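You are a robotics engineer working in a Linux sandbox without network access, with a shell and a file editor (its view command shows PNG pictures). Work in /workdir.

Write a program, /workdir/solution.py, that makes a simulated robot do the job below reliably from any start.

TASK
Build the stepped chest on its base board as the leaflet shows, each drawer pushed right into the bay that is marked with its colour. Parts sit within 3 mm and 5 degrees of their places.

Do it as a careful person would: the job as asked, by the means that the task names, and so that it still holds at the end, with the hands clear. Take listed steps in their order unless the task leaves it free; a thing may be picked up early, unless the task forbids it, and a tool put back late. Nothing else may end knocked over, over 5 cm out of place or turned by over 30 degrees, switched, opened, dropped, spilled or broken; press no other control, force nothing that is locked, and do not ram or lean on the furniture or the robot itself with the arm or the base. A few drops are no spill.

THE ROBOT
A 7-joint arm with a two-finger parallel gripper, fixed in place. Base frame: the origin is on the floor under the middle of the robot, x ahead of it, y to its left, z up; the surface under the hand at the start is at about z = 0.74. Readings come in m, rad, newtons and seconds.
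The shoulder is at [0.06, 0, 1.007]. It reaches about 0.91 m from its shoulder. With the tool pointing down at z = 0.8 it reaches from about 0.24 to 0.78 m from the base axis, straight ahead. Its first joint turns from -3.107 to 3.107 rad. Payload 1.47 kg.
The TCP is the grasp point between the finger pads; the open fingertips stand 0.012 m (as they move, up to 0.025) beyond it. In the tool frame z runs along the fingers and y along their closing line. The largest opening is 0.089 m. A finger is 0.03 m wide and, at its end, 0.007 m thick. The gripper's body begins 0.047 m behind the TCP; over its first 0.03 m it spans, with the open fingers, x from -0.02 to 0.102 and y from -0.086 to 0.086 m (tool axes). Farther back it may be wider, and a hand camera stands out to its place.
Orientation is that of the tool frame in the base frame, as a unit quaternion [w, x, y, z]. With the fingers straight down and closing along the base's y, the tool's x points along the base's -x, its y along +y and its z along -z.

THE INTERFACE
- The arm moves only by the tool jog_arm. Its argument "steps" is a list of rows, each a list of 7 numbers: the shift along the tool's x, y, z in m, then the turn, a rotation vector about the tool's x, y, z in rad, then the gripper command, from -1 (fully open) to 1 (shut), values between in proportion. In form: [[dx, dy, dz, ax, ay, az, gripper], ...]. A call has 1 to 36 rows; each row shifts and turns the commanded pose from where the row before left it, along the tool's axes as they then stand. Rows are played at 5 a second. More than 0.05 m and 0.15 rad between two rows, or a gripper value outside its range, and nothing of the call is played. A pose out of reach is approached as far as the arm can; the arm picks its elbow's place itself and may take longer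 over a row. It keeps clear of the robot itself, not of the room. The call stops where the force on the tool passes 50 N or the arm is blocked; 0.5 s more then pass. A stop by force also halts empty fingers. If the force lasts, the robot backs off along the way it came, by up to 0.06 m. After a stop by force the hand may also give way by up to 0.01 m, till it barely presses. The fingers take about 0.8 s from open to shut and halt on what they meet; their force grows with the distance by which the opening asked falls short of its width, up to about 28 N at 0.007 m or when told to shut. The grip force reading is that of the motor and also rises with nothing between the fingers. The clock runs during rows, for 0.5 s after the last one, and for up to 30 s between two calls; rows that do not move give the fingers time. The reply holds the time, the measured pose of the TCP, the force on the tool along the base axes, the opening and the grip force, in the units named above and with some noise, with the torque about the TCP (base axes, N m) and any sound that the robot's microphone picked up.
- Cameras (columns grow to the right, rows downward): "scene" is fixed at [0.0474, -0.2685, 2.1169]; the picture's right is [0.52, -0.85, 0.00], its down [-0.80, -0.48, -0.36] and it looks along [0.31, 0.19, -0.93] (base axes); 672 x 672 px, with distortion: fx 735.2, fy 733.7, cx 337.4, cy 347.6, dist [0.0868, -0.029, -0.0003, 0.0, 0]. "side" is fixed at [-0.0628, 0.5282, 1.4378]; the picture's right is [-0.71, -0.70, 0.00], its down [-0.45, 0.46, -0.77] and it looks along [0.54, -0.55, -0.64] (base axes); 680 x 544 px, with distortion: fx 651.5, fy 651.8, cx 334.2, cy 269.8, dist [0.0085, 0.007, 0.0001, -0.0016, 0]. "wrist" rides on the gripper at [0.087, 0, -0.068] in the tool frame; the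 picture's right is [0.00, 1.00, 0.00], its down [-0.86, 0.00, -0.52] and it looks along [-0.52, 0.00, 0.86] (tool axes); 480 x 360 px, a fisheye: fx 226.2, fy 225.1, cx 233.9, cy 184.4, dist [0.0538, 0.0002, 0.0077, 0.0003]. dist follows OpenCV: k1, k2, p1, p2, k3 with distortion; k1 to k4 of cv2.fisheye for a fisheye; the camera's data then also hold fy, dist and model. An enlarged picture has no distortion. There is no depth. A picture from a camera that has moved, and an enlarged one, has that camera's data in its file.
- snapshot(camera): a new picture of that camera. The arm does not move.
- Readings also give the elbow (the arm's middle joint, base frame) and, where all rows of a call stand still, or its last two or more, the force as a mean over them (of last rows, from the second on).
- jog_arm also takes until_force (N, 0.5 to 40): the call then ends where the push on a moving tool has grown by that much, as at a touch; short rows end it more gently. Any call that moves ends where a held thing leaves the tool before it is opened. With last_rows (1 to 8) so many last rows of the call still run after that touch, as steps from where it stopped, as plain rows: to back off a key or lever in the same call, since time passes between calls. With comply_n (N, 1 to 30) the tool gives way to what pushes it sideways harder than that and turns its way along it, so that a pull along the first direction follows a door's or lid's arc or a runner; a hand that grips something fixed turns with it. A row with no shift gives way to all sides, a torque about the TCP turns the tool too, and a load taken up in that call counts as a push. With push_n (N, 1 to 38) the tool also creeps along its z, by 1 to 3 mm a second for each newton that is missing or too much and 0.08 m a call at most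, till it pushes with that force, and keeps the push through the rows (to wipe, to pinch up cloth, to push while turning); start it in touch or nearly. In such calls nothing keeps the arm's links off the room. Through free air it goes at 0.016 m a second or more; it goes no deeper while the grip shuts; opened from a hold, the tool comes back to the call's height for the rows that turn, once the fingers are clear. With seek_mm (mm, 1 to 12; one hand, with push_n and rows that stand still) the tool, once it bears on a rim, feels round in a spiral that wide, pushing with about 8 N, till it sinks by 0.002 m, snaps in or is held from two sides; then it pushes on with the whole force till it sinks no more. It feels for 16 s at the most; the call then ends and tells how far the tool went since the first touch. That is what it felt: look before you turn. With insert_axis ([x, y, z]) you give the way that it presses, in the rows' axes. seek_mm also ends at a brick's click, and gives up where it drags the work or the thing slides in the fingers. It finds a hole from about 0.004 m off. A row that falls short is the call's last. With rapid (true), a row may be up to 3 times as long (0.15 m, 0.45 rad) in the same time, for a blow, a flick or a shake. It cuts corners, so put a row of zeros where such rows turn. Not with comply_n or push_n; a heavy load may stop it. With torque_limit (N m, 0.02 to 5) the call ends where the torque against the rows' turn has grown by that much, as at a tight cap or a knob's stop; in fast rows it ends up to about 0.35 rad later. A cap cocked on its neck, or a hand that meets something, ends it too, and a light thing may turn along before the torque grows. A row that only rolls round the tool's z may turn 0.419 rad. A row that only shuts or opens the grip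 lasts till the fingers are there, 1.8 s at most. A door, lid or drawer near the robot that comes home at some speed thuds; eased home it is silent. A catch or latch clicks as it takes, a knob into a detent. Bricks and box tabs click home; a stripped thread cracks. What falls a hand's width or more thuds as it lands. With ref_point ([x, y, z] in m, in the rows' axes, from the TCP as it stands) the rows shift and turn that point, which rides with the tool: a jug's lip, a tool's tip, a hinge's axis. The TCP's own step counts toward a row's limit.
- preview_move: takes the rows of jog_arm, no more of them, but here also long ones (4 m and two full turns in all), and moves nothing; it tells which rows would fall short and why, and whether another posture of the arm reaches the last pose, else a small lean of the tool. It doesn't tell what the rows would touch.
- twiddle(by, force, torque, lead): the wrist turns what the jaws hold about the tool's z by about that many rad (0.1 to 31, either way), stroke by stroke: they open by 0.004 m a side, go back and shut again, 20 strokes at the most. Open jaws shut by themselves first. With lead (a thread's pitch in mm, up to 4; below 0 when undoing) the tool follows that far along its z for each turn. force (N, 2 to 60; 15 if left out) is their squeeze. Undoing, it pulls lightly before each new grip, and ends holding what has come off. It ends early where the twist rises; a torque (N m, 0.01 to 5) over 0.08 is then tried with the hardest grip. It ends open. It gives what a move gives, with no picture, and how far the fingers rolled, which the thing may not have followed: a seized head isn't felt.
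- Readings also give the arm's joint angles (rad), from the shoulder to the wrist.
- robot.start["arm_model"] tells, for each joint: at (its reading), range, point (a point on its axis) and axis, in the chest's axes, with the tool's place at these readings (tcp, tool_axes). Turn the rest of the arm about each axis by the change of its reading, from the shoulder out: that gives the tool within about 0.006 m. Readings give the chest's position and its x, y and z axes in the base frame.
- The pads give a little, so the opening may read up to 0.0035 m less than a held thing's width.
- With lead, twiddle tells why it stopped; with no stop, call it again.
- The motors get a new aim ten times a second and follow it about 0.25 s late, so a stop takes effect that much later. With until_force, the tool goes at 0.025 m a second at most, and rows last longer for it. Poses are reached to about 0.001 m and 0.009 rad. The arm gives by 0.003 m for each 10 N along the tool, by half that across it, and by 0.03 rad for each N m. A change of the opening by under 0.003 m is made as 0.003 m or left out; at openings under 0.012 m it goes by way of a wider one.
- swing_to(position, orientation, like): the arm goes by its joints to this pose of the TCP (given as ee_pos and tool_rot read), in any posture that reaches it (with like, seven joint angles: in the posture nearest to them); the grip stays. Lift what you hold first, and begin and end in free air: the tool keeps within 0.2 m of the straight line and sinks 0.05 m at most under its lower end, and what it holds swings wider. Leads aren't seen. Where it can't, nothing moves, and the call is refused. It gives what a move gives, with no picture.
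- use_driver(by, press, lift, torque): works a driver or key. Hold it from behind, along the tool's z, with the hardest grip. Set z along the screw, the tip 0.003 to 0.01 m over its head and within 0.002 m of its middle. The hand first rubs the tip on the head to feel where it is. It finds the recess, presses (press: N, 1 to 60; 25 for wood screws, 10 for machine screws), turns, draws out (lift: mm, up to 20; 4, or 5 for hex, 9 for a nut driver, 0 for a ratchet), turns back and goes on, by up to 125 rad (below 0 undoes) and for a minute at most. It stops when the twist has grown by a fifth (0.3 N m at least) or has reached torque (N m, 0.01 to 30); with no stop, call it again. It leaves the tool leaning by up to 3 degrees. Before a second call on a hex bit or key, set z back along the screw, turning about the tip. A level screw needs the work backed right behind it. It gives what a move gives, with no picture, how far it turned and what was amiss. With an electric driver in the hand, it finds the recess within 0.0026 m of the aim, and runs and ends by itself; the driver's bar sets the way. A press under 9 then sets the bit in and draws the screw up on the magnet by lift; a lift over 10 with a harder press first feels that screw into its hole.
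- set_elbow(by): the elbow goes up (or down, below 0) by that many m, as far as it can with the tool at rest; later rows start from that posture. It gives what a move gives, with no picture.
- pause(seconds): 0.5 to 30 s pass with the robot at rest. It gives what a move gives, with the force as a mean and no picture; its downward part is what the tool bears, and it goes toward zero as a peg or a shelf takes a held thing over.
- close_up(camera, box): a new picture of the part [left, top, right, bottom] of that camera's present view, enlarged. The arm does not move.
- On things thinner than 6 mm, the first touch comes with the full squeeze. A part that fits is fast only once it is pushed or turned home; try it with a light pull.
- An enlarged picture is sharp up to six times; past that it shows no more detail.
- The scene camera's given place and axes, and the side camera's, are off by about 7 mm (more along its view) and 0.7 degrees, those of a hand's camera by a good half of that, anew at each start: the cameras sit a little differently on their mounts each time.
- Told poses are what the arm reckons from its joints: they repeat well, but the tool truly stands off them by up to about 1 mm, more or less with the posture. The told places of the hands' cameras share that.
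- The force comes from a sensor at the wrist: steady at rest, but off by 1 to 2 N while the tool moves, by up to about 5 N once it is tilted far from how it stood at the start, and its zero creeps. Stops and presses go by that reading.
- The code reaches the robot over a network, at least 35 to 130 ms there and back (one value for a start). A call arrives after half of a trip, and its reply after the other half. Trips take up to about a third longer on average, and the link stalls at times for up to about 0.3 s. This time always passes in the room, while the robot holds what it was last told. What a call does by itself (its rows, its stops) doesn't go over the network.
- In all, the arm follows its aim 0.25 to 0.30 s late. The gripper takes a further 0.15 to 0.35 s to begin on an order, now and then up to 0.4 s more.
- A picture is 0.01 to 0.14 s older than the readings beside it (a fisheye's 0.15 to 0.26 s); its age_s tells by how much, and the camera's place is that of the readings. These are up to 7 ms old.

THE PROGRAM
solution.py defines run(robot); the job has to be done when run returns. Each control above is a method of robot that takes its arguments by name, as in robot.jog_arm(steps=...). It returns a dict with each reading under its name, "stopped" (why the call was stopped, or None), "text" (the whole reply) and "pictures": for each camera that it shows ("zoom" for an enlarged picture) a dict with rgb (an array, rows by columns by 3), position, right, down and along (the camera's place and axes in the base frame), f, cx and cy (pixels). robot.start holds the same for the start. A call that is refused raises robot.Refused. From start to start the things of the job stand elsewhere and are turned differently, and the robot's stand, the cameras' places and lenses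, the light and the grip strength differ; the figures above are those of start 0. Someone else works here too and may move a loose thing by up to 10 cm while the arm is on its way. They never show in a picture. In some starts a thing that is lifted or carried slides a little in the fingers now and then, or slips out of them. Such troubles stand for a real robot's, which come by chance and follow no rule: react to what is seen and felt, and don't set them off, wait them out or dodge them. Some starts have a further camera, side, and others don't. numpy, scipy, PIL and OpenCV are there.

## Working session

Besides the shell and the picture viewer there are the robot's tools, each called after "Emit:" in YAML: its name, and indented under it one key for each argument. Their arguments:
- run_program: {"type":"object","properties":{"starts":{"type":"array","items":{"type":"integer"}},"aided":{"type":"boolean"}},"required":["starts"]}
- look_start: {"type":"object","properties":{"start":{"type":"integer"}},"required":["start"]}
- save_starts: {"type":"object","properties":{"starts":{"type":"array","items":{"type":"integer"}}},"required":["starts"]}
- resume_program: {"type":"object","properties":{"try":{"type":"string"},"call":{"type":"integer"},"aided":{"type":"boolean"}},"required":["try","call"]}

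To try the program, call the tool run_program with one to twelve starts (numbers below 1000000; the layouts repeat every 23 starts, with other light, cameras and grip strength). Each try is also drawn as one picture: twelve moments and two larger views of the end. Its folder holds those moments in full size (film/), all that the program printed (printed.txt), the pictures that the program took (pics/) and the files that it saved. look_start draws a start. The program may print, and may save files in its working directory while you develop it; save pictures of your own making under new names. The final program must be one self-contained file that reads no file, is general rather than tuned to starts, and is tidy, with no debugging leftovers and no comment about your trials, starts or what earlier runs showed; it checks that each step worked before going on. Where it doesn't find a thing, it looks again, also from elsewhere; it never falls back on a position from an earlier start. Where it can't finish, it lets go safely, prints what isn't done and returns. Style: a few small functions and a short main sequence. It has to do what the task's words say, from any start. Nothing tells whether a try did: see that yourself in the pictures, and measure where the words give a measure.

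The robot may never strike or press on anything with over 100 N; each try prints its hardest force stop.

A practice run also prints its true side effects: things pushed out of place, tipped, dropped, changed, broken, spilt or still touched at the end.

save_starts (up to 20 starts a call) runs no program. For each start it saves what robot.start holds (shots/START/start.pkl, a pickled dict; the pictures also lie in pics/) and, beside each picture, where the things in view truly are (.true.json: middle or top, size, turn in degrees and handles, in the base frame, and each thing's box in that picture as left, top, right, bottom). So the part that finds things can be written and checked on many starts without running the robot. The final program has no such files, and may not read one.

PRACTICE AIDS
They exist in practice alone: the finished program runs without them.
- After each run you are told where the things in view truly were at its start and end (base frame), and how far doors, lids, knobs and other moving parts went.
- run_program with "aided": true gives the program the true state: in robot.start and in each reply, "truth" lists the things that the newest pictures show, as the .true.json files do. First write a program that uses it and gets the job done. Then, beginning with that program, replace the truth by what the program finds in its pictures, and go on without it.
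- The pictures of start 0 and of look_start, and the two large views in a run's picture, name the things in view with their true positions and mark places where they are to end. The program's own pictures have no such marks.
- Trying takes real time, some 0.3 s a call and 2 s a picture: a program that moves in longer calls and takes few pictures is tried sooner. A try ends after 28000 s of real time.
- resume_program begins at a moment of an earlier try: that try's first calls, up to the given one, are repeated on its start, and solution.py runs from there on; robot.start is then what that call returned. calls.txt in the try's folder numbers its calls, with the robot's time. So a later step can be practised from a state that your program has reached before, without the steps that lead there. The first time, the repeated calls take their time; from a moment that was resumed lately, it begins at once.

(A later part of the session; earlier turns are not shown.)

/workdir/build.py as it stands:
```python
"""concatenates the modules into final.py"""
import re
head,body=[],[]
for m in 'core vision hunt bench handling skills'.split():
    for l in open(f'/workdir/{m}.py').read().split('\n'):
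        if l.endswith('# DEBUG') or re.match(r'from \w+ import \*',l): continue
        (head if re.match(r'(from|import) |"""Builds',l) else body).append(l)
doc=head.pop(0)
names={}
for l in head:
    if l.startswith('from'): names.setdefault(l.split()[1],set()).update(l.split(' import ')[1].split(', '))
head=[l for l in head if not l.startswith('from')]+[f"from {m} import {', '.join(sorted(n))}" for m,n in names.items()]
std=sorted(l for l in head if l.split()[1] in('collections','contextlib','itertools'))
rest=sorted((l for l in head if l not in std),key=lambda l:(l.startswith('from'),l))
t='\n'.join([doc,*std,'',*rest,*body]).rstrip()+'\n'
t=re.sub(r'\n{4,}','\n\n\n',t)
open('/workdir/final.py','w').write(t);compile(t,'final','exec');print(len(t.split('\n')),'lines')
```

```bash
cd /workdir && python3 build.py; python3 lint.py; awk 'length>124' final.py; grep -n "DEBUG\|/workdir\|open(" final.py; wc -l final.py; diff fallback_070.py final.py
```

```text
1940 lines
undefined ['reason', 'refusal']
unused ['__init__', '_']
[]
['    print(f"The {part.name} is not seen in its place.")', '            print(f"Trouble with the {part.name}: {reason}.")', '            print(f"Not done: the second push on a {part.name}, since {reason}.")', '        print(f"Stopped: {reason}.")', '        print("Not done:", ", ".join(part.name for part in bench.wanted) or "the last check of the drawers")']
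1939 final.py
1071c1071
<         """Finds a rack, looks at it from two sides and tells which part stands in which slot."""
---
>         """Finds a rack, looks at it from two sides, tells which part stands in which slot and measures each enlarged."""
1072a1073
>         room = np.concatenate([apply(shift(z=shape.rest), shape.corners) for shape in shapes.values()])
1074c1075
<             T, close = refine(views, rack, T, FLAT, (4, 3, 2, 1.2, 1.2))[0], []
---
>             T, close, details = refine(views, rack, T, FLAT, (4, 3, 2, 1.2, 1.2))[0], [], []
1080a1082
>                 details.append([self.eye.look(apply(T @ shift(x), room), 2) for x in slots])
1082,1083c1084,1086
<             fits = [[refine(close, shape, T @ shift(x, 0, shape.rest), (1.5, 1.5, 0.5, 10, 10, 10), (3, 2, 1.2, 1, 1),
<                             [(T, rack.blocks)]) for x in slots] for shape in shapes.values()]
---
>             spread, walls = (1.5, 1.5, 0.5, 10, 10, 10), [(T, rack.blocks)]
>             fits = [[refine(close, shape, T @ shift(x, 0, shape.rest), spread, (3, 2, 1.2, 1, 1), walls) for x in slots]
>                     for shape in shapes.values()]
1088c1091,1093
<                 self.stock += [Thing(name, shape, P) for (name, shape), (P, _) in zip(shapes.items(), found)]
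---
>                 for (name, shape), (P, _), slot in zip(shapes.items(), found, choice):
>                     P, _ = refine([pictures[slot] for pictures in details], shape, P, spread, blockers=walls)
>                     self.stock.append(Thing(name, shape, P))
1225a1231
> THIN_FORCES = (3, 10)  # N; a thin part that meets a rim with more would pivot between the pads
1298c1304,1305
<     """Looks closely at the thing, which lies at T, grips it and lifts it; fingertips that end near the mat feel for it."""
---
>     """Looks closely at the thing, which lies at T, grips it and lifts it; fingertips that end near the mat feel for it.
>     A thin part is seen edge-on here, which tells little about its place along the pads."""
1300c1307
<     up, upright = rising(T @ grasp.pose), abs(T[2, :3]) > 0.7
---
>     up, upright, closing = rising(T @ grasp.pose), abs(T[2, :3]) > 0.7, abs(grasp.pose[:3, 1]) > 0.7
1305c1312
<     spread = np.r_[np.where(upright, 0.5, 3), np.where(upright, 20, 1)]
---
>     spread = np.r_[np.select([upright, closing], [0.5, 3], 0.5 if grasp.width < 7 else 3), np.where(upright, 20, 1)]
1434,1436c1441,1443
< def insert(bench, place, guides, axis, lead, entry, stop, aside=(0, 0, 0)):
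<     """Moves the held part in against the axis until it is stop (mm) short of its place.
<     Its point lead meets the guides entry (mm) short of the place; it is first measured that far aside from there."""
---
> def insert(bench, place, guides, axis, lead, entry, stop, aside=(0, 0, 0), lower=None):
>     """Moves the held part in against the axis until it is stop (mm) short of its place. Its point lead meets the guides
>     entry (mm) short of the place, and a lower guide, if any, that far short. It is first measured that far aside."""
1440c1447,1448
<     gentle, firm = (5, 10) if abs(way[2]) > 0.5 else LEVEL_FORCES
---
>     gentle, firm = LEVEL_FORCES if abs(way[2]) < 0.5 else THIN_FORCES if arm.opening < 7 else (5, 10)
>     stages = [(max(entry - 5, stop), 1.5, gentle)] + ([(lower + 3, 4, firm), (lower - 5, 1.5, gentle)] if lower else [])
1453c1461
<         if not arm.press(way * (to_go(lead, max(entry - 5, stop)) @ way), 1.5, gentle):
---
>         if not any(arm.press(way * (to_go(lead, short) @ way), speed, force) for short, speed, force in stages):
1670c1678
< FRONT, RIGHT, LEFT = -np.pi / 2, 0, np.pi
---
> FRONT, RIGHT, BACK, LEFT = -np.pi / 2, 0, np.pi / 2, np.pi
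1689,1690c1697,1699
<     entry = ROOFS[max(0, BAYS.index(part.place[0]) - 1)]
<     insert(bench, place, bay_sides(bench, place), UP, (0, 0, 0), entry, -1.5, (0, 45, 0))
---
>     bay = BAYS.index(part.place[0])
>     entry, lower = (ROOFS[bay - 1], ROOFS[bay]) if bay else (ROOFS[0], None)
>     insert(bench, place, bay_sides(bench, place), UP, (0, 0, 0), entry, -1.5, (0, 45, 0), lower)
1725c1734
<     insert(bench, place @ shift(0.7, 12.5), bay_sides(bench, place), UP, (0, 0, 0), 12, 7.5, (14, 0, 0))
---
>     insert(bench, place @ shift(y=12.5), bay_sides(bench, place), UP, (0, 0, 0), 12, 7.5, (14, 0, 0))
1809,1810c1818,1821
<     """Looks whether the part sits in its place, in doubt from all sides; a drawer is told by the colour of its front."""
<     view = bench.eye.look(apply(place, part.shape.corners), 10)
---
>     """Looks whether the part sits in its place, in doubt from all sides. A drawer is told by the colour of its front;
>     the panels and the crest, which the hand sees edge-on, are also looked at from behind."""
>     corners = apply(place, part.shape.corners)
>     views = [bench.eye.look(corners, 10)]
1812c1823
<         differences = np.linalg.norm(bench.marks - colour_along([view], place, (-20, 0, 8), (20, 0, 8)), axis=1)
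---
>         differences = np.linalg.norm(bench.marks - colour_along(views, place, (-20, 0, 8), (20, 0, 8)), axis=1)
1814c1825,1828
<     return (borne_out(bench, part.shape, place, [view])
---
>     if part.fit in (fit_panel, fit_crest):
>         bench.arm.travel(bench.eye.viewpoint(corners.mean(0), 0.27, hand(heading(place) + BACK), 0.55))
>         views.append(bench.eye.look(corners, 10))
>     return (all(borne_out(bench, part.shape, place, [view]) for view in views)
```

```bash
cd /workdir && cat bench.py
```

```text
from collections import namedtuple
from itertools import chain, islice
from scipy.optimize import linear_sum_assignment
from hunt import *


# ---------------------------------------------------------------- the bench

Part = namedtuple("Part", "name shape place fit")
Thing = namedtuple("Thing", "name shape pose")
SURE, FAMILIAR, LIKELY = 0.78, 0.7, 0.6  # the support needed for a new place, for a known one, and at the least
CHEST_ROOM = np.array([[(-105, 105), (-66, 54), (-2, 200)]]) * MM
DRAWER_ROOM = np.array([[(-38, 38), (-112, 0), (0, 100)]]) * MM
DRAWER_NAMES = ("left bay drawer", "middle bay drawer", "right bay drawer")
RAILS = ((TOP_RAILS, {"wide top board": WIDE_TOP, "narrow top board": NARROW_TOP}), (SHELF_RAILS, {"shelf board": SHELF}))
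RACKS = ((UPRIGHT_RACK, (-75, -25, 25, 75), UPRIGHTS),
         (PANEL_RACK, (-105, -35, 35, 105), {**PANELS, "crest strip": CREST}))


def rests_on(holder, thing):
    """Whether the thing's middle is over that rack or those rails."""
    return (abs(apply(inv(holder.pose) @ thing.pose, thing.shape.middle)[:2]) < holder.shape.size[:2] * MM).all()


class Bench:
    """What is known of the bench: the fixtures, the chest so far, the loose parts and the part in the hand."""

    def __init__(self, arm, plan):
        self.arm, self.eye = arm, Eye(arm)
        self.wanted, self.fixtures, self.built, self.stock = list(plan), [], [], []
        self.homes, self.spots, self.marks, self.failed = [], [], [], []
        self.chest = self.floor = self.last_seen = self.load = None

    def solids(self, but=None):
        return [(thing.pose, thing.shape.blocks) for thing in self.fixtures + self.built + self.stock if thing is not but]

    def in_the_way(self, shape, T):
        """Whether the shape at T lies on the base board, or before the bay into which the next part slides."""
        part = self.wanted[0]
        room = [(self.chest, CHEST_ROOM)] + [(self.chest @ shift(*part.place), DRAWER_ROOM)] * (part.shape is DRAWER)
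        return gap(boxes([(T, shape.blocks)]), boxes(room)) < 0

    def lacks(self, name):
        return [part.name for part in self.wanted].count(name) > [thing.name for thing in self.stock].count(name)

    def lacking(self):
        return {part.name: part.shape for part in self.wanted if self.lacks(part.name)}

    def forget(self, thing):
        self.stock = [other for other in self.stock if other is not thing]

    def vacant(self, shape, T):
        """Whether the middle of the shape lies outside the base board and the loose parts that are known."""
        for _, other, P in [Thing("base board", BASE, self.chest)] + self.stock:
            offset = apply(inv(P) @ T, shape.middle) - other.middle
            if (abs(offset) < np.ptp(other.corners, axis=0) / 2 + 10 * MM)[:2].all():
                return False
        return True

    def candidates(self, views, shape, count):
        found = search(views, shape, self.floor, self.chest[:2, 3], np.array([0.37, 0.62]), count, 2 * MM)
        return ((score, T) for score, T in found if self.vacant(shape, T))

    def drawer_name(self, views, T):
        """The name of the bay whose mark has the colour of this drawer's front, or None."""
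        faces = np.array([[(-18, 3, 37), (18, 3, 37)], [(-18, 3, 0), (18, 3, 0)], [(-18, 0, 30), (18, 0, 30)],
                          [(-23.2, 3, 5), (-23.2, 3, 32)], [(23.2, 3, 5), (23.2, 3, 32)]])
        uppermost = faces[(faces.mean(1) @ T[2, :3]).argmax()]
        differences = np.linalg.norm(self.marks - colour_along(views, T, *uppermost), axis=1)
        return DRAWER_NAMES[differences.argmin()] if differences.min() < 4 else None

    def stock_drawers(self, views):
        fits = [refine(views, DRAWER, T @ flip, FLAT, (4, 3, 2, 1.2, 1.2)) for _, T in self.candidates(views, DRAWER, 20)
                for flip in (np.eye(4), shift(y=83.5) @ turn(z=np.pi))]
        for T, support in sorted(fits, key=lambda fit: -fit[1]):
            name = self.drawer_name(views, T)
            if support > 0.45 and self.lacks(name) and self.vacant(DRAWER, T):
                self.stock.append(Thing(name, DRAWER, T))
                self.spots.append(apply(T, [0, 32 * MM, 0]))

    def stock_rails(self, views, rails, shapes):
        """Finds the boards of these kinds, in doubt with a closer look, and from them the rails that they lie on."""
        def fitted(pictures, T):
            return best_of(refine(pictures, shape, P, FLAT, (4, 3, 2, 1.2, 1.2)) for P in shape.turned(T, (Z,)))
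        for name, shape in shapes.items():
            for score, T in self.candidates(views, shape, 12):
                if score > 0.55 and self.lacks(name):
                    T, support = fitted(views, T)
                    print(name[:6], f"{score:.2f} {support:.2f}", end=" ")  # DEBUG
                    if support < 0.75:
                        T, support = fitted(self.close_views(shape, T), T)
                        print(f"close {support:.2f}", end=" ")  # DEBUG
                    if support > 0.7:
                        self.stock.append(Thing(name, shape, T))
        if not any(map(self.lacks, shapes)):
            first, *others = [thing.pose for thing in self.stock if thing.name in shapes]
            along = [0] + [(inv(first) @ T)[0, 3] / MM for T in others]
            self.fixtures.append(Thing("holder", rails, first @ shift((min(along) + max(along)) / 2, 0, -20.3)))

    def stock_rack(self, views, rack, slots, shapes):
        """Finds a rack, looks at it from two sides, tells which part stands in which slot and measures each enlarged."""
        space = box_corners([(slots[0] - 30, slots[-1] + 30), (-45, 45), (10, 140)]) * MM
        room = np.concatenate([apply(shift(z=shape.rest), shape.corners) for shape in shapes.values()])
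        for _, T in self.candidates(views, rack, 3):
            T, close, details = refine(views, rack, T, FLAT, (4, 3, 2, 1.2, 1.2))[0], [], []
            for side in (-0.5, 0.5):
                target, facing = apply(T, [0, 0, 0.06]), heading(T) + np.pi / 2
                stands = [self.eye.viewpoint(target, distance, hand(facing + share * side, lean), 0.2)
                          for share, distance, lean in ((1, 0.3, -0.7), (1, 0.34, -0.9), (0.5, 0.38, -1), (-0.3, 0.38, -1))]
                self.arm.travel(next(filter(self.arm.reaches, stands), stands[0]))
                close.append(self.eye.look(apply(T, space), 0))
                details.append([self.eye.look(apply(T @ shift(x), room), 2) for x in slots])
            T, _ = refine(close, rack, T, FLAT, (6, 4, 3, 2, 1.2, 1))
            spread, walls = (1.5, 1.5, 0.5, 10, 10, 10), [(T, rack.blocks)]
            fits = [[refine(close, shape, T @ shift(x, 0, shape.rest), spread, (3, 2, 1.2, 1, 1), walls) for x in slots]
                    for shape in shapes.values()]
            _, choice = linear_sum_assignment([[-support for _, support in row] for row in fits])
            found = [row[slot] for row, slot in zip(fits, choice)]
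            print("  rack", *[f"{support:.2f}" for _, support in found], end="")  # DEBUG
            if np.mean([support for _, support in found]) > 0.55:
                self.fixtures.append(Thing("holder", rack, T))
                for (name, shape), (P, _), slot in zip(shapes.items(), found, choice):
                    P, _ = refine([pictures[slot] for pictures in details], shape, P, spread, blockers=walls)
                    self.stock.append(Thing(name, shape, P))
                return

    def chart(self, views):
        """Notes the fixtures, the colours of the bays' marks and the bare places on the mat."""
        behind = apply(self.chest, [0.17, 0.25, 0])
        leaflet = search(views, LEAFLET, self.floor, behind, np.array([0.16, 0.4]), grain=4 * MM)[0][1]
        self.fixtures = [Thing("table", TABLE, self.chest @ shift(z=-BASE_HEIGHT)), Thing("base board", BASE, self.chest),
                         Thing("underlay", UNDERLAY, self.chest), Thing("leaflet", LEAFLET, leaflet @ turn(x=-0.45))]
        self.marks = np.array([colour_along(views, self.chest, (left + 3, -56, 0), (right - 3, -56, 0))
                               for left, right, _, _ in MARKS])
        self.spots = free_spots(views, self.chest)

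    def take_stock(self):
        """Measures the base board and surveys the bench; again from other places while parts are lacking."""
        self.chest = calibrate(self.arm, self.eye)
        self.floor, self.last_seen = self.chest[2, 3] - BASE_HEIGHT * MM, self.chest[:3, 3]
        for offset in (0, 0.07, -0.07):
            views = survey(self.arm, self.eye, self.chest, offset)
            import devrun; devrun.EXTRA.append(({}, None, [*map(devrun.bare, views)], []))  # DEBUG
            if not self.fixtures:
                self.chart(views)
            self.stock_drawers(views)
            for rails, shapes in RAILS:
                if any(map(self.lacks, shapes)):
                    self.stock_rails(views, rails, shapes)
            for rack, slots, shapes in RACKS:
                if all(map(self.lacks, shapes)):
                    with suppress(Trouble):
                        self.stock_rack(views, rack, slots, shapes)
            print("  lacks", list(self.lacking()), "spots", len(self.spots))  # DEBUG
            if not self.lacking():
                break
        self.homes = [thing for thing in self.stock if thing.shape is not DRAWER]

    def close_views(self, shape, T):
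        """Pictures of the shape at T from all sides."""
        corners = apply(T, shape.corners)
        return look_around(self.arm, self.eye, corners.mean(0), np.ptp(corners, axis=0) / MM / 2 + 10)

    def laid_flat(self, views, shape, T, support):
        """The pose squarely on the mat, if T is close to that and the pictures agree; else T. Each with its support."""
        axis = abs(T[2, :3]).argmax()
        tilt = Rotation.align_vectors([0, 0, np.sign(T[2, axis])], T[:3, axis])[0].as_matrix()
        flat = pose(apply(T, shape.middle), tilt @ T[:3, :3]) @ pose(-shape.middle)
        flat[2, 3] += self.floor - apply(flat, shape.corners)[:, 2].min()
        if abs(apply(flat, shape.corners) - apply(T, shape.corners)).max() > 4.5 * MM:
            return T, support
        upright = np.arange(3) == axis
        spread = np.r_[np.where(upright, 0.1, 3), np.where(upright, 50, 0.5)]
        flat, flat_support = refine(views, shape, flat, spread, (2, 1.2, 0.8, 0.8), self.solids(), shape.middle)
        print(f"flat {flat_support:.2f}", end=" ")  # DEBUG
        return (flat, max(support, flat_support)) if flat_support > support - 0.2 else (T, support)

    def examine(self, name, shape, T, least=LIKELY):
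        """Looks from all sides at what seems to be such a part at T, and adds it to the stock if it is one."""
        views = self.close_views(shape, T)
        thin = np.eye(3)[np.ptp(shape.corners, axis=0).argmin()]
        guesses = [(1, P) for P in shape.turned(T, (X, Y, Z)) + [T @ shift(*thin * 2.5), T @ shift(*thin * -2.5)]]
        DEBUG.clear()  # DEBUG
        T, support = best_fit(views, shape, guesses, self.solids(), (3, 2, 1.2, 0.8, 0.8))
        print("exam", *[f"{entry[1]:.2f}" for entry in DEBUG], *[] if T is None else [apply(inv(self.chest) @ T, shape.middle).round(3) * 1e3, T[2, :3].round(2).tolist()], end=" ")  # DEBUG
        if support > 0.5:
            T, support = self.laid_flat(views, shape, T, support)
        if support > least and shape is DRAWER:
            seen = self.drawer_name(views, T)
            name, support = seen or name, support - 0.2 * (seen is None)
        if support > least and self.lacks(name):
            self.stock.insert(0, Thing(name, shape, T))

    def follow(self, holder):
        """Looks for a rack or rails that have been moved, and moves what is known to be on them along."""
        _, shape, old = holder
        riders = [thing for thing in self.stock if rests_on(holder, thing)]
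        outlines = [apply(inv(old) @ thing.pose, thing.shape.corners)[:, :2] / MM for thing in riders]
        plan = shape.plan + [(*np.c_[corners.min(0), corners.max(0)].flat, 1) for corners in outlines]
        laden = Shape([], [(-170, 170, -60, 60, 0, 1)], plan, shape.plan_z)
        views, best = look_around(self.arm, self.eye, old[:3, 3], (240, 240, 25)), (0.6, None)
        for _, T in search(views, laden, self.floor, old[:2, 3], 0.3, 4):
            move = max(shape.alike(T), key=lambda P: np.trace(inv(old) @ P)) @ inv(old)
            blockers = [(move @ thing.pose, thing.shape.blocks) for thing in riders]
            T, support = refine(views, shape, move @ old, FLAT, (6, 4, 3, 2, 1.2, 1), blockers)
            print(f"follow {support:.2f}", (T - old)[:2, 3] * 1e3, end=" ")  # DEBUG
            if support > best[0] and np.linalg.norm((T - old)[:2, 3]) < 0.14:
                best = support, T @ inv(old)
        if best[1] is not None:
            for things in (self.stock, self.homes, self.fixtures):
                things[:] = [thing._replace(pose=best[1] @ thing.pose) if thing is holder or things is not self.fixtures
                             and rests_on(holder, thing) else thing for thing in things]

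    def is_gone(self, views, thing):
        return refine(views, thing.shape, thing.pose, (1, 1, 0.5, 5, 5, 8), (2, 1.5, 1.2), self.solids(thing))[1] < 0.55

    def hunt(self, point, least):
        """Looks round a point: notes what has gone from there and looks for all the parts that are lacking."""
        views = look_around(self.arm, self.eye, np.array([*point[:2], self.floor + 0.02]), (140, 140, 25))
        if len(views) < 3:
            return
        column = boxes([(pose(point), np.array([[[-0.1, 0.1], [-0.1, 0.1], [-1, 1]]]))])

        def near(things):
            return [thing for thing in things if gap(boxes([(thing.pose, thing.shape.blocks)]), column) < 0]
        for holder in near(self.fixtures):
            if holder.name == "holder" and self.is_gone(views, holder):
                self.follow(holder)
        for thing in near(self.stock):
            if self.is_gone(views, thing):
                print("gone", thing.name, end=" ")  # DEBUG
                self.forget(thing)
                self.examine(*thing, FAMILIAR)
        expected = np.concatenate([apply(T, shape.edges) for _, shape, T in self.fixtures + self.built + self.stock])
        lines = lines_in_space(views, self.floor, self.solids(), expected)
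        import devrun; devrun.EXTRA.append((self.lacking(), point, [*map(devrun.bare, views)], self.fixtures + self.built + self.stock))  # DEBUG
        patches = list(odd_patches(views, point, self.floor, self.solids()))
        for name, shape in self.lacking().items():
            guesses = [(length ** 0.3, T) for length, T in pose_guesses(lines, shape, 20)]
            guesses += resting_guesses(patches, shape)
            T, support = best_fit(views, shape, guesses, self.solids(), (4, 2.5, 1.5, 1.2))
            print(f"hunt{len(devrun.EXTRA) - 1} {support:.2f}", end=" ")  # DEBUG
            if support > LIKELY:
                self.examine(name, shape, T, least)
        for name, shape, T in near(self.homes):
            if self.lacks(name) and gap(boxes([(T, shape.core)]), boxes(self.solids())) > 0:
                self.examine(name, shape, T, min(least, FAMILIAR))

    def find(self, name):
        """The loose parts of that name. Any part that is lacking is first looked for where the hand last was,
        then all over the bench, and then once more with less doubt."""
        grid = [apply(self.chest, [x, y, 0]) for x in (-0.4, -0.2, 0, 0.2, 0.4) for y in (-0.13, 0.05, 0.23)]
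        points = [self.last_seen] + sorted(grid, key=lambda point: np.linalg.norm(point - self.last_seen))
        for least, point in product((SURE, LIKELY), points):
            if self.lacking():
                self.hunt(point, least)
        if self.lacking():
            raise Lost(f"the {' and the '.join(self.lacking())} could not be found")
        return [thing for thing in self.stock if thing.name == name]
```

```bash
cd /workdir && cp final.py solution.py && cp final.py fallback_075.py
```

```text
(no output)
```

Emit:
run_program:
  starts: [86,91]

```text
start 86: the program ran to its end; ended at 1604 s after 905 calls; force stops 0; side effects: none; picture: runs/075_start86/film.png
truly, at the start (base frame, m): tall end upright middle [0.664, 0.311, 0.819], turned -68.0 degrees; tall inner upright middle [0.702, 0.216, 0.819], turned -68.0 degrees; medium upright middle [0.646, 0.356, 0.797], turned -68.0 degrees; short upright middle [0.683, 0.265, 0.775], turned -68.0 degrees; tall back panel middle [0.619, -0.276, 0.807], turned -92.0 degrees; medium back panel middle [0.621, -0.206, 0.787], turned -92.0 degrees; short back panel middle [0.616, -0.346, 0.775], turned -92.0 degrees; wide top board middle [0.337, 0.342, 0.764], turned -84.0 degrees; narrow top board middle [0.348, 0.239, 0.764], turned -84.0 degrees; narrow top board middle [0.358, 0.147, 0.764], turned -84.0 degrees; crest strip middle [0.614, -0.416, 0.77], turned -92.0 degrees; blue chest drawer middle [0.505, -0.277, 0.758], turned -89.0 degrees; shelf board middle [0.482, 0.403, 0.763], turned -95.0 degrees; blue chest drawer middle [0.35, -0.119, 0.758], turned 121.0 degrees; shelf board middle [0.474, 0.318, 0.763], turned -95.0 degrees; blue chest drawer middle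 [0.372, -0.416, 0.758], turned -86.0 degrees
truly, at the end (base frame, m): tall end upright middle [0.516, 0.106, 0.819], turned -90.0 degrees; tall inner upright middle [0.516, 0.047, 0.819], turned -90.0 degrees; medium upright middle [0.516, -0.01, 0.797], turned -90.0 degrees; short upright middle [0.516, -0.065, 0.775], turned -90.0 degrees; tall back panel middle [0.553, 0.078, 0.821], turned -90.0 degrees; medium back panel middle [0.553, 0.021, 0.799], turned -90.0 degrees; short back panel middle [0.553, -0.037, 0.777], turned -90.0 degrees; wide top board middle [0.516, 0.078, 0.888], turned -90.0 degrees; narrow top board middle [0.516, 0.015, 0.844], turned -90.0 degrees; narrow top board middle [0.516, -0.042, 0.8], turned -90.0 degrees; crest strip middle [0.545, 0.078, 0.9], turned -90.0 degrees; blue chest drawer middle [0.505, 0.078, 0.776], turned -90.0 degrees; shelf board middle [0.511, 0.02, 0.799], turned -90.0 degrees; blue chest drawer middle [0.505, 0.078, 0.864], turned -90.0 degrees; shelf board middle [0.511, 0.078, 0.799], turned -90.0 degrees; blue chest drawer middle [0.505, 0.077, 0.82], turned -90.0 degrees
The medium back panel is not seen in its place.
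Trouble with the left bay drawer: it is not where it was.
Trouble with the left bay drawer: it slipped out of the fingers.

start 91: the program ran to its end; ended at 1501 s after 731 calls; force stops 0; side effects: none; picture: runs/075_start91/film.png
truly, at the start (base frame, m): tall end upright middle [0.725, 0.121, 0.819], turned -61.0 degrees; tall inner upright middle [0.774, 0.032, 0.819], turned -61.0 degrees; medium upright middle [0.702, 0.163, 0.797], turned -61.0 degrees; short upright middle [0.749, 0.077, 0.775], turned -61.0 degrees; tall back panel middle [0.657, -0.42, 0.807], turned -96.0 degrees; medium back panel middle [0.664, -0.35, 0.787], turned -96.0 degrees; short back panel middle [0.65, -0.489, 0.775], turned -96.0 degrees; wide top board middle [0.392, 0.29, 0.764], turned -88.0 degrees; narrow top board middle [0.395, 0.186, 0.764], turned -88.0 degrees; narrow top board middle [0.398, 0.093, 0.764], turned -88.0 degrees; crest strip middle [0.643, -0.559, 0.77], turned -96.0 degrees; blue chest drawer middle [0.548, -0.436, 0.758], turned 98.0 degrees; shelf board middle [0.504, 0.28, 0.763], turned -90.0 degrees; blue chest drawer middle [0.437, -0.307, 0.758], turned -109.0 degrees; shelf board middle [0.504, 0.195, 0.763], turned -90.0 degrees; blue chest drawer middle [0.393, -0.498, 0.758], turned -86.0 degrees
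truly, at the end (base frame, m): tall end upright middle [0.565, -0.047, 0.82], turned -90.0 degrees; tall inner upright middle [0.394, -0.121, 0.746], turned -120.0 degrees; medium upright middle [0.702, 0.163, 0.797], turned -61.0 degrees; short upright middle [0.75, 0.078, 0.775], turned -62.0 degrees; tall back panel middle [0.657, -0.42, 0.807], turned -96.0 degrees; medium back panel middle [0.664, -0.35, 0.787], turned -96.0 degrees; short back panel middle [0.65, -0.489, 0.775], turned -96.0 degrees; wide top board middle [0.392, 0.29, 0.764], turned -88.0 degrees; narrow top board middle [0.395, 0.186, 0.764], turned -88.0 degrees; narrow top board middle [0.398, 0.093, 0.764], turned -86.0 degrees; crest strip middle [0.643, -0.559, 0.77], turned -96.0 degrees; blue chest drawer middle [0.548, -0.436, 0.758], turned 98.0 degrees; shelf board middle [0.504, 0.28, 0.763], turned -90.0 degrees; blue chest drawer middle [0.437, -0.307, 0.758], turned -109.0 degrees; shelf board middle [0.504, 0.195, 0.763], turned -90.0 degrees; blue chest drawer middle [0.393, -0.498, 0.758], turned -86.0 degrees
Trouble with the tall inner upright: the arm fell short.
Trouble with the tall inner upright: the arm fell short.
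Trouble with the tall inner upright: the arm fell short.
Trouble with the tall inner upright: it slipped out of the fingers.
Trouble with the tall inner upright: the arm fell short.
Trouble with the tall inner upright: the arm fell short.
Trouble with the tall inner upright: the arm fell short.
Trouble with the tall inner upright: the arm fell short.
Trouble with the tall inner upright: the arm fell short.
Trouble with the tall inner upright: it slipped out of the fingers.
Trouble with the tall inner upright: it slipped out of the fingers.
Trouble with the tall inner upright: it slipped out of the fingers.
Trouble with the tall inner upright: it slipped out of the fingers.
Trouble with the tall inner upright: it slipped out of the fingers.
Trouble with the tall inner upright: the fingers met something.
Trouble with the tall inner upright: it slipped out of the fingers.
Trouble with the tall inner upright: it slipped out of the fingers.
Stopped: it slipped out of the fingers.
Not done: tall inner upright, medium upright, short upright, tall back panel, medium back panel, short back panel, narrow top board, narrow top board, wide top board, shelf board, shelf board, shelf board, left bay drawer, left bay drawer, left bay drawer, middle bay drawer, middle bay drawer, right bay drawer, crest strip
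```

View /workdir/runs/075_start91/film.png

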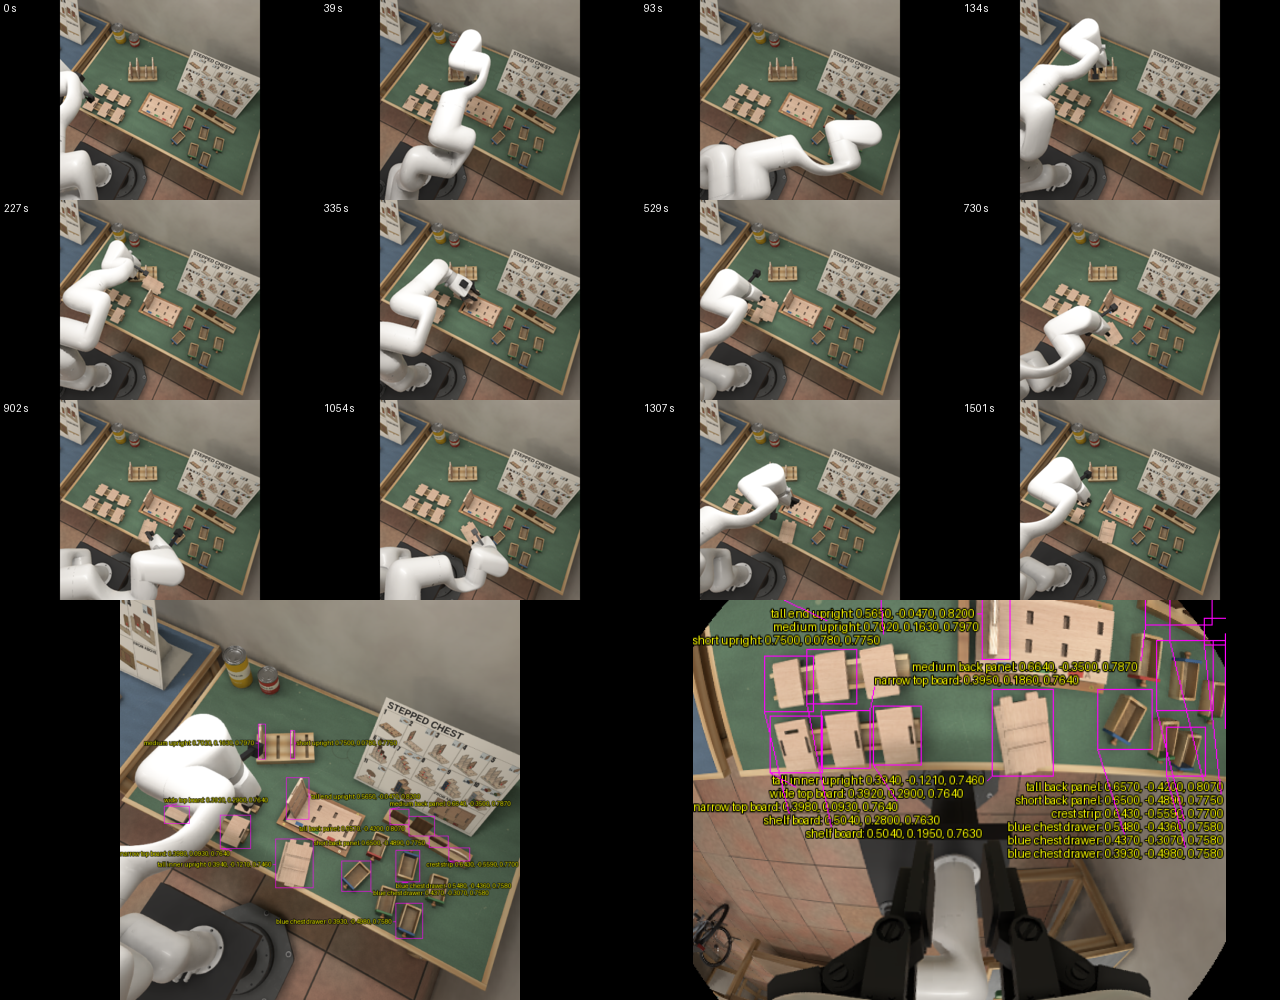

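```bash
cd /workdir && ls runs/075_start91 && grep -n -i "short\|stopp" runs/075_start91/calls.txt | head -40; sed -n 1,5p runs/075_start91/calls.txt | cut -c1-250
```

```text
calls.txt
film
film.png
pics
printed.txt
solution.py
1 3.7 s swing_to
2 5.0 s jog_arm
3 5.1 s close_up
4 12.2 s jog_arm
5 12.2 s close_up
```

```bash
cd /workdir && sed -n 150,403p core.py
```

```text
    """Motion in base-frame poses on top of the robot's relative rows."""

    def __init__(self, robot):
        self.robot = robot
        self.model = robot.start["arm_model"]
        self.grip, self.holding = -1.0, 0
        self.dice = np.random.default_rng(0)
        self.read(robot.start, moved_freely=False)

    def read(self, reply, moved_freely=True):
        self.reply = reply
        w, x, y, z = reply["tool_rot"]
        self.pose = pose(reply["ee_pos"], Rotation.from_quat([x, y, z, w]).as_matrix())
        self.opening = reply["grip_width"] / MM
        if moved_freely:
            lag = step_between(self.pose, self.aim)
            moved_freely = np.linalg.norm(lag[:3]) < 1.5 * MM and np.linalg.norm(lag[3:]) < 0.015
        if not moved_freely:
            self.aim = self.pose
        if self.holding and ("left the tool" in str(reply["stopped"]) or self.opening < self.holding - 3):
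            self.holding = 0
            raise Trouble("it slipped out of the fingers")

    def forward(self, joints):
        m, T = self.model, np.eye(4)
        turns = Rotation.from_rotvec(np.array(m["axis"]) * (joints - m["at"])[:, None]).as_matrix()
        for R, point in zip(turns, np.array(m["point"])):
            T = T @ pose(point - R @ point, R)
        return pose(self.reply["chest position"]) @ T @ pose(m["tcp"], np.array(m["tool_axes"]).T)

    def postures(self, T):
        """Sets of joint angles for T that keep clear of the joints' ends, the best first; none if it is out of reach."""
        def cost(q):
            miss = step_between(self.forward(q), T)
            ends = np.maximum(0, [abs(q[6]) - 2.4, q[3] - 2.65, 0.7 - q[3], abs(q[1]) - 1.3])
            return np.r_[miss[:3] * 300, miss[3:] * 100, 2 * ends, 0.1 * q[2], 0.1 * q[4]]
        azimuth = np.arctan2(T[1, 3], T[0, 3] - SHOULDER[0])
        roll = wrapped(azimuth - heading(T))
        low, high = np.array(self.model["range"]).T
        low[2], high[2] = -1.8, 1.8
        seeds = [[azimuth - 0.7 * side, 0.2, 0.7 * side, 1.8, 0, 1.2, 2.4 * side or roll]
                 for side in ((1, -1) if abs(roll) > 2.3 else (0,))]
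        fits = [least_squares(cost, seed, bounds=(low, high), max_nfev=40, ftol=1e-3) for seed in seeds]
        return [fit.x for fit in sorted(fits, key=lambda fit: fit.cost)
                if np.linalg.norm(fit.fun[:6]) < 0.3 and 0.62 < fit.x[3] < 3]

    def reaches(self, *poses):
        return all(map(self.postures, poses))

    def rows(self, targets, speed):
        """Rows along straight lines through the targets, speed mm to a row at most."""
        rows, at = [], self.aim
        for target in targets:
            start, step = at, step_between(at, target)
            count = int(max(np.linalg.norm(step[:3]) / MM / speed, np.linalg.norm(step[3:]) / 0.12)) + 1
            for k in range(1, count + 1):
                following = start @ step_pose(step * k / count)
                rows.append([*map(float, step_between(at, following)), self.grip])
                at = following
        return rows

    def move(self, *targets, speed=30, rest=1, **options):
        """Goes through the targets; returns why it stopped early, or None."""
        rows = self.rows(targets, speed) + [[0] * 6 + [self.grip]] * rest
        for first in range(0, len(rows), 36):
            for row in rows[first:first + 36]:
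                self.aim = self.aim @ step_pose(row)
            reply = self.robot.jog_arm(steps=rows[first:first + 36], **options)
            self.read(reply, moved_freely=not reply["stopped"])
            if reply["stopped"]:
                return reply["stopped"]
        return None

    def go(self, *targets, **options):
        """A move through free air that has to arrive."""
        stopped = self.move(*targets, **options)
        miss = step_between(self.pose, targets[-1])
        if stopped:
            raise Trouble(f"the arm was stopped ({stopped})")
        if np.linalg.norm(miss[:3]) > 4 * MM or np.linalg.norm(miss[3:]) > 0.04:
            raise OutOfReach("the arm fell short")

    def overhead(self, T):
        """The pose above T, clear of the bench and well within reach; above a low pose the hand hangs straight."""
        spoke = (T[:3, 3] - SHOULDER)[:2]
        spoke *= np.clip(np.linalg.norm(spoke), 0.33, 0.55) / np.linalg.norm(spoke)
        attitude = T if T[2, 3] > 1.02 else hand(heading(T, 1) + np.pi / 2)
        return pose([*SHOULDER[:2] + spoke, max(T[2, 3], 1.07)], attitude[:3, :3])

    def winding_at(self, T):
        """How far (rad) the wrist would be wound up at T if the hand turned there the short way round."""
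        wrist, (now, then) = self.reply["joint angles"][6], (np.arctan2(P[1, 3], P[0, 3]) for P in (self.aim, T))
        winding = wrist + wrapped(now - heading(self.aim, 1) - np.pi / 2 - wrist)
        return winding + then - now - wrapped(heading(T, 1) - heading(self.aim, 1))

    def rise(self):
        """Up from the bench. If the arm is too wound up for that, it unwinds on the way, or else first on the spot."""
        self.move(shift(z=25) @ self.aim, self.overhead(self.pose), rest=0)
        for on_the_spot in (False, True, True):
            wrist = self.reply["joint angles"][6]
            if self.pose[2, 3] < 1.02 and on_the_spot:
                self.move(self.aim @ turn(z=-0.1 * wrist), rest=2, until_force=2)
                self.read(self.robot.set_elbow(by=0.1), moved_freely=False)
            if self.pose[2, 3] < 1.02:
                self.move(self.overhead(self.pose) @ turn(z=-0.3 * wrist), rest=2)
        if self.pose[2, 3] < 1.02:
            raise Trouble("the arm cannot rise from there")

    def cross(self, T, like):
        """Up, and across the bench by the joints to the high pose T, in a posture like this one."""
        if self.pose[2, 3] < 1.06:
            self.rise()
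        if not self.swing(T, like):
            middle = pose([0.5, 0, 1.12]) @ hand(0)
            plain = self.postures(middle)[0]
            if not (self.swing(middle, plain) and (self.swing(T, like) or self.swing(T, plain))):
                raise OutOfReach("the arm found no way there")

    def travel(self, T):
        """Across the bench and down to T, warily among the things there; in another posture if the arm falls short."""
        above = self.overhead(T)
        for like in self.postures(T):
            with suppress(OutOfReach):
                self.cross(above, like)
                if T[2, 3] >= 0.92:
                    return self.go(T, rest=2)
                self.go(above @ step_pose(step_between(above, T) * (above[2, 3] - 0.92) / (above[2, 3] - T[2, 3])), rest=0)
                return self.go(T, rest=2, until_force=12)
        raise OutOfReach("a place is out of reach")

    def swing(self, T, like):
        x, y, z, w = Rotation.from_matrix(T[:3, :3]).as_quat()
        try:
            reply = self.robot.swing_to(position=T[:3, 3].tolist(), orientation=[w, x, y, z], like=like.tolist())
        except self.robot.Refused:
            return False
        self.read(reply, moved_freely=False)
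        return True

    def can_follow(self, path):
        """Whether the arm gets through these poses from its present posture."""
        path = [self.aim, *path[:-1:len(path) // 30 + 1], path[-1]]
        rows = [[*map(float, step_between(A, B)), self.grip] for A, B in zip(path, path[1:])]
        try:
            text = self.robot.preview_move(steps=rows)["text"]
        except self.robot.Refused as refusal:
            text = f"fall short {refusal}"
        return "fall short" not in text

    def settle(self, T, point, axis):
        """Brings a point of the tool to its place under T, finely so across the axis, unless it touches on the way.
        The arm moves in small steps, so a slight turn about the point gives it other places to reach."""
        if self.move(T, speed=5, rest=2, until_force=4):
            return
        for attempt in range(14):
            miss, twist = apply(T, point) - apply(self.pose, point), step_between(self.pose, T)[3:]
            miss, slack = miss - axis * (miss @ axis), 1 + attempt / 10
            if np.linalg.norm(twist) < 0.008 * slack:
                if np.linalg.norm(miss) < 0.35 * MM * slack:
                    return
                twist = (twist + self.dice.uniform(-0.004, 0.004, 3)) * (attempt % 3 == 2)
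            self.go(pose(miss) @ self.aim @ pose(point) @ turn(*twist) @ pose(-point), rest=2)

    def glide(self, offset, **options):
        """A straight move by this base-frame offset (mm)."""
        return self.move(shift(*offset) @ self.aim, **options)

    def press(self, offset, speed, force):
        """A glide that ends where it meets this force (N); returns whether it did."""
        before = np.array(self.reply["force"])
        stopped = self.glide(offset, speed=speed, rest=2, until_force=force)
        return bool(stopped) or (before - self.reply["force"]) @ unit(offset) > force

    def set_opening(self, opening, wait=True):
        self.grip, self.holding = float(np.clip(1 - 2 * opening / FULL_OPENING, -1, 1)), 0
        if wait:
            self.move(rest=4)


# ---------------------------------------------------------------- the hand camera

def camera_pose(picture):
    return pose(picture["position"], np.array([picture["right"], picture["down"], picture["along"]]).T)


class View:
    """An enlarged picture with the tool's pose at that moment."""

    def __init__(self, picture, eye):
        self.rgb, self.eye, self.opening = picture["rgb"], eye, eye.arm.opening
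        self.f, self.centre = picture["f"], np.array([picture["cx"], picture["cy"]])
        self.told = camera_pose(picture)
        self.smooth = cv2.GaussianBlur(np.sqrt(self.rgb.astype(np.float32)), (0, 0), 0.7)

    @property
    def camera(self):
        return self.told @ self.eye.error

    @property
    def tool(self):
        return self.told @ inv(self.eye.mount)

    def pixels(self, points, camera=None):
        local = apply(inv(self.camera if camera is None else camera), points)
        return local[..., :2] / np.maximum(local[..., 2:], 1e-3) * self.f + self.centre

    def fingers(self):
        return self.tool, finger_blocks(self.opening) + np.array([-1.4, 1.4]) * MM

    def clear(self):
        """1 where the fingers do not fill the picture."""
        mask = np.ones(self.rgb.shape[:2], np.float32)
        for block in self.fingers()[1]:
            corners = self.pixels(apply(self.tool, box_corners(block)))
            cv2.fillConvexPoly(mask, cv2.convexHull(np.clip(corners, -5000, 5000).astype(np.int32)), 0)
        return mask

    def inside(self, pixels, margin=4):
        return ((pixels > margin) & (pixels < np.array(self.rgb.shape[1::-1]) - 1 - margin)).all(-1)


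def sample(image, pixels):
    flat = pixels.reshape(len(pixels), -1, 2).astype(np.float32)
    values = cv2.remap(image, flat, None, cv2.INTER_LINEAR, borderMode=cv2.BORDER_REPLICATE)
    return values.reshape(pixels.shape[:-1] + image.shape[2:])


class Eye:
    """The hand camera: its told place on the tool as a mean of all readings, and that place's error once it is measured."""

    def __init__(self, arm):
        self.arm, self.lens = arm, arm.robot.start["pictures"]["wrist"]
        self.mount, self.readings = inv(arm.pose) @ camera_pose(self.lens), 1
        self.error = np.eye(4)

    def look(self, points, margin=6):
        """An enlarged picture of these base-frame points."""
        local = apply(inv(self.arm.pose @ self.mount @ self.error), points)
        radius = np.hypot(local[:, 0], local[:, 1]) + 1e-9
        angle = np.arctan2(radius, local[:, 2])
        angle *= 1 + sum(k * angle ** (2 * n + 2) for n, k in enumerate(self.lens["dist"]))
        pixels = local[:, :2] * (angle / radius)[:, None] * self.lens["f"] + [self.lens["cx"], self.lens["cy"]]
        size = np.array(self.lens["rgb"].shape[1::-1])
        low = np.clip(pixels.min(0) - margin, [40, 0], size - [80, 40])
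        high = np.clip(pixels.max(0) + margin, low + 40, size - [40, 0])
        reply = self.arm.robot.close_up(camera="wrist", box=[*map(float, low), *map(float, high)])
        view, self.readings = View(reply["pictures"]["zoom"], self), self.readings + 1
        self.mount = self.mount @ step_pose(step_between(self.arm.pose @ self.mount, view.told) / self.readings)
        return view

    def viewpoint(self, point, distance, orientation, angle=0.0):
        """The tool pose from which the point lies that far off, at that angle from the fingers' direction."""
        sight = np.array([-np.sin(angle), 0, np.cos(angle)]) * distance
        return pose(point) @ orientation @ pose(-sight - self.mount[:3, 3])
```

```bash
cd /workdir && cat seq.py; awk '$2>150 && $2<420' runs/075_start91/calls.txt | awk '{printf "%s:%s:%s ", $1,$2,substr($4,1,3)}'; echo; ls runs/075_start91/pics | head -5; ls runs/075_start91/pics | wc -l; cat runs/075_start91/pics/$(ls runs/075_start91/pics | grep json | sed -n 60p)
```

```text
"""seq.py RUN first last [cols size]: montage of zoom pictures with their numbers"""
import glob,cv2,numpy as np,re,sys
d,a,b=sys.argv[1],int(sys.argv[2]),int(sys.argv[3]);cols=int(sys.argv[4]) if len(sys.argv)>4 else 5;size=int(sys.argv[5]) if len(sys.argv)>5 else 300
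n=lambda s:int(re.findall(r'(\d+)_zoom',s)[0])
fs=[f for f in sorted(glob.glob(f'runs/{d}/pics/*zoom.png'),key=n) if a<=n(f)<=b]
ims=[]
for f in fs:
    i=cv2.imread(f);s=size/max(i.shape[:2]);i=cv2.resize(i,None,fx=s,fy=s,interpolation=cv2.INTER_AREA);o=np.zeros((size,size,3),np.uint8);o[:i.shape[0],:i.shape[1]]=i
    cv2.putText(o,str(n(f)),(5,20),0,.6,(0,255,255),2);ims.append(o)
while len(ims)%cols: ims.append(ims[0]*0)
cv2.imwrite('/tmp/m.png',np.vstack([np.hstack(ims[k:k+cols]) for k in range(0,len(ims),cols)]));print(len(fs))
98:150.8:jog 99:151.4:pre 100:156.7:jog 101:157.4:pre 102:159.7:jog 103:161.6:jog 104:163.6:jog 105:165.3:jog 106:169.5:swi 107:170.7:jog 108:170.8:clo 109:172.4:swi 110:173.7:jog 111:173.8:clo 112:175.3:swi 113:176.8:jog 114:176.9:clo 115:178.4:swi 116:179.7:jog 117:179.8:clo 118:183.7:swi 119:185.0:jog 120:185.1:clo 121:201.8:swi 122:203.0:jog 123:203.1:clo 124:204.7:swi 125:206.0:jog 126:206.1:clo 127:207.6:swi 128:208.9:jog 129:209.0:clo 130:210.5:swi 131:211.7:jog 132:211.8:clo 133:215.3:swi 134:216.6:jog 135:216.7:clo 136:225.4:swi 137:227.4:jog 138:230.9:jog 139:231.0:clo 140:232.5:jog 141:234.6:jog 142:236.7:jog 143:238.5:jog 144:239.2:pre 145:239.3:pre 146:239.7:pre 147:239.9:pre 148:240.4:pre 149:241.0:pre 150:241.2:pre 151:241.6:pre 152:244.1:jog 153:248.8:swi 154:251.7:jog 155:251.8:clo 156:266.7:clo 157:267.6:jog 158:268.7:jog 159:268.8:clo 160:285.1:jog 161:285.1:clo 162:300.5:jog 163:300.7:pre 164:302.4:jog 165:302.5:clo 166:317.1:clo 167:318.0:jog 168:318.2:pre 169:319.9:jog 170:320.0:clo 171:334.7:clo 172:335.6:jog 173:335.9:pre 174:337.6:jog 175:337.7:clo 176:353.6:clo 177:354.4:jog 178:354.7:pre 179:356.4:jog 180:356.5:clo 181:370.0:clo 182:371.5:jog 183:371.8:pre 184:373.6:jog 185:373.8:clo 186:392.2:clo 187:393.1:jog 188:394.6:jog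 189:395.9:jog 190:397.1:jog 191:398.4:jog 192:399.7:jog 193:400.9:jog 194:402.2:jog 195:403.5:jog 196:403.6:clo 
000_scene.json
000_scene.png
000_side.json
000_side.png
000_wrist.json
402
{"position": [0.5649, 0.0151, 0.8997], "right": [1.0, 0.0087, 0.0011], "down": [-0.0007, -0.058, 0.9983], "along": [0.0088, -0.9983, -0.058], "f": 526.7, "cx": 226.2, "cy": 707.7, "age_s": 0.225}
```

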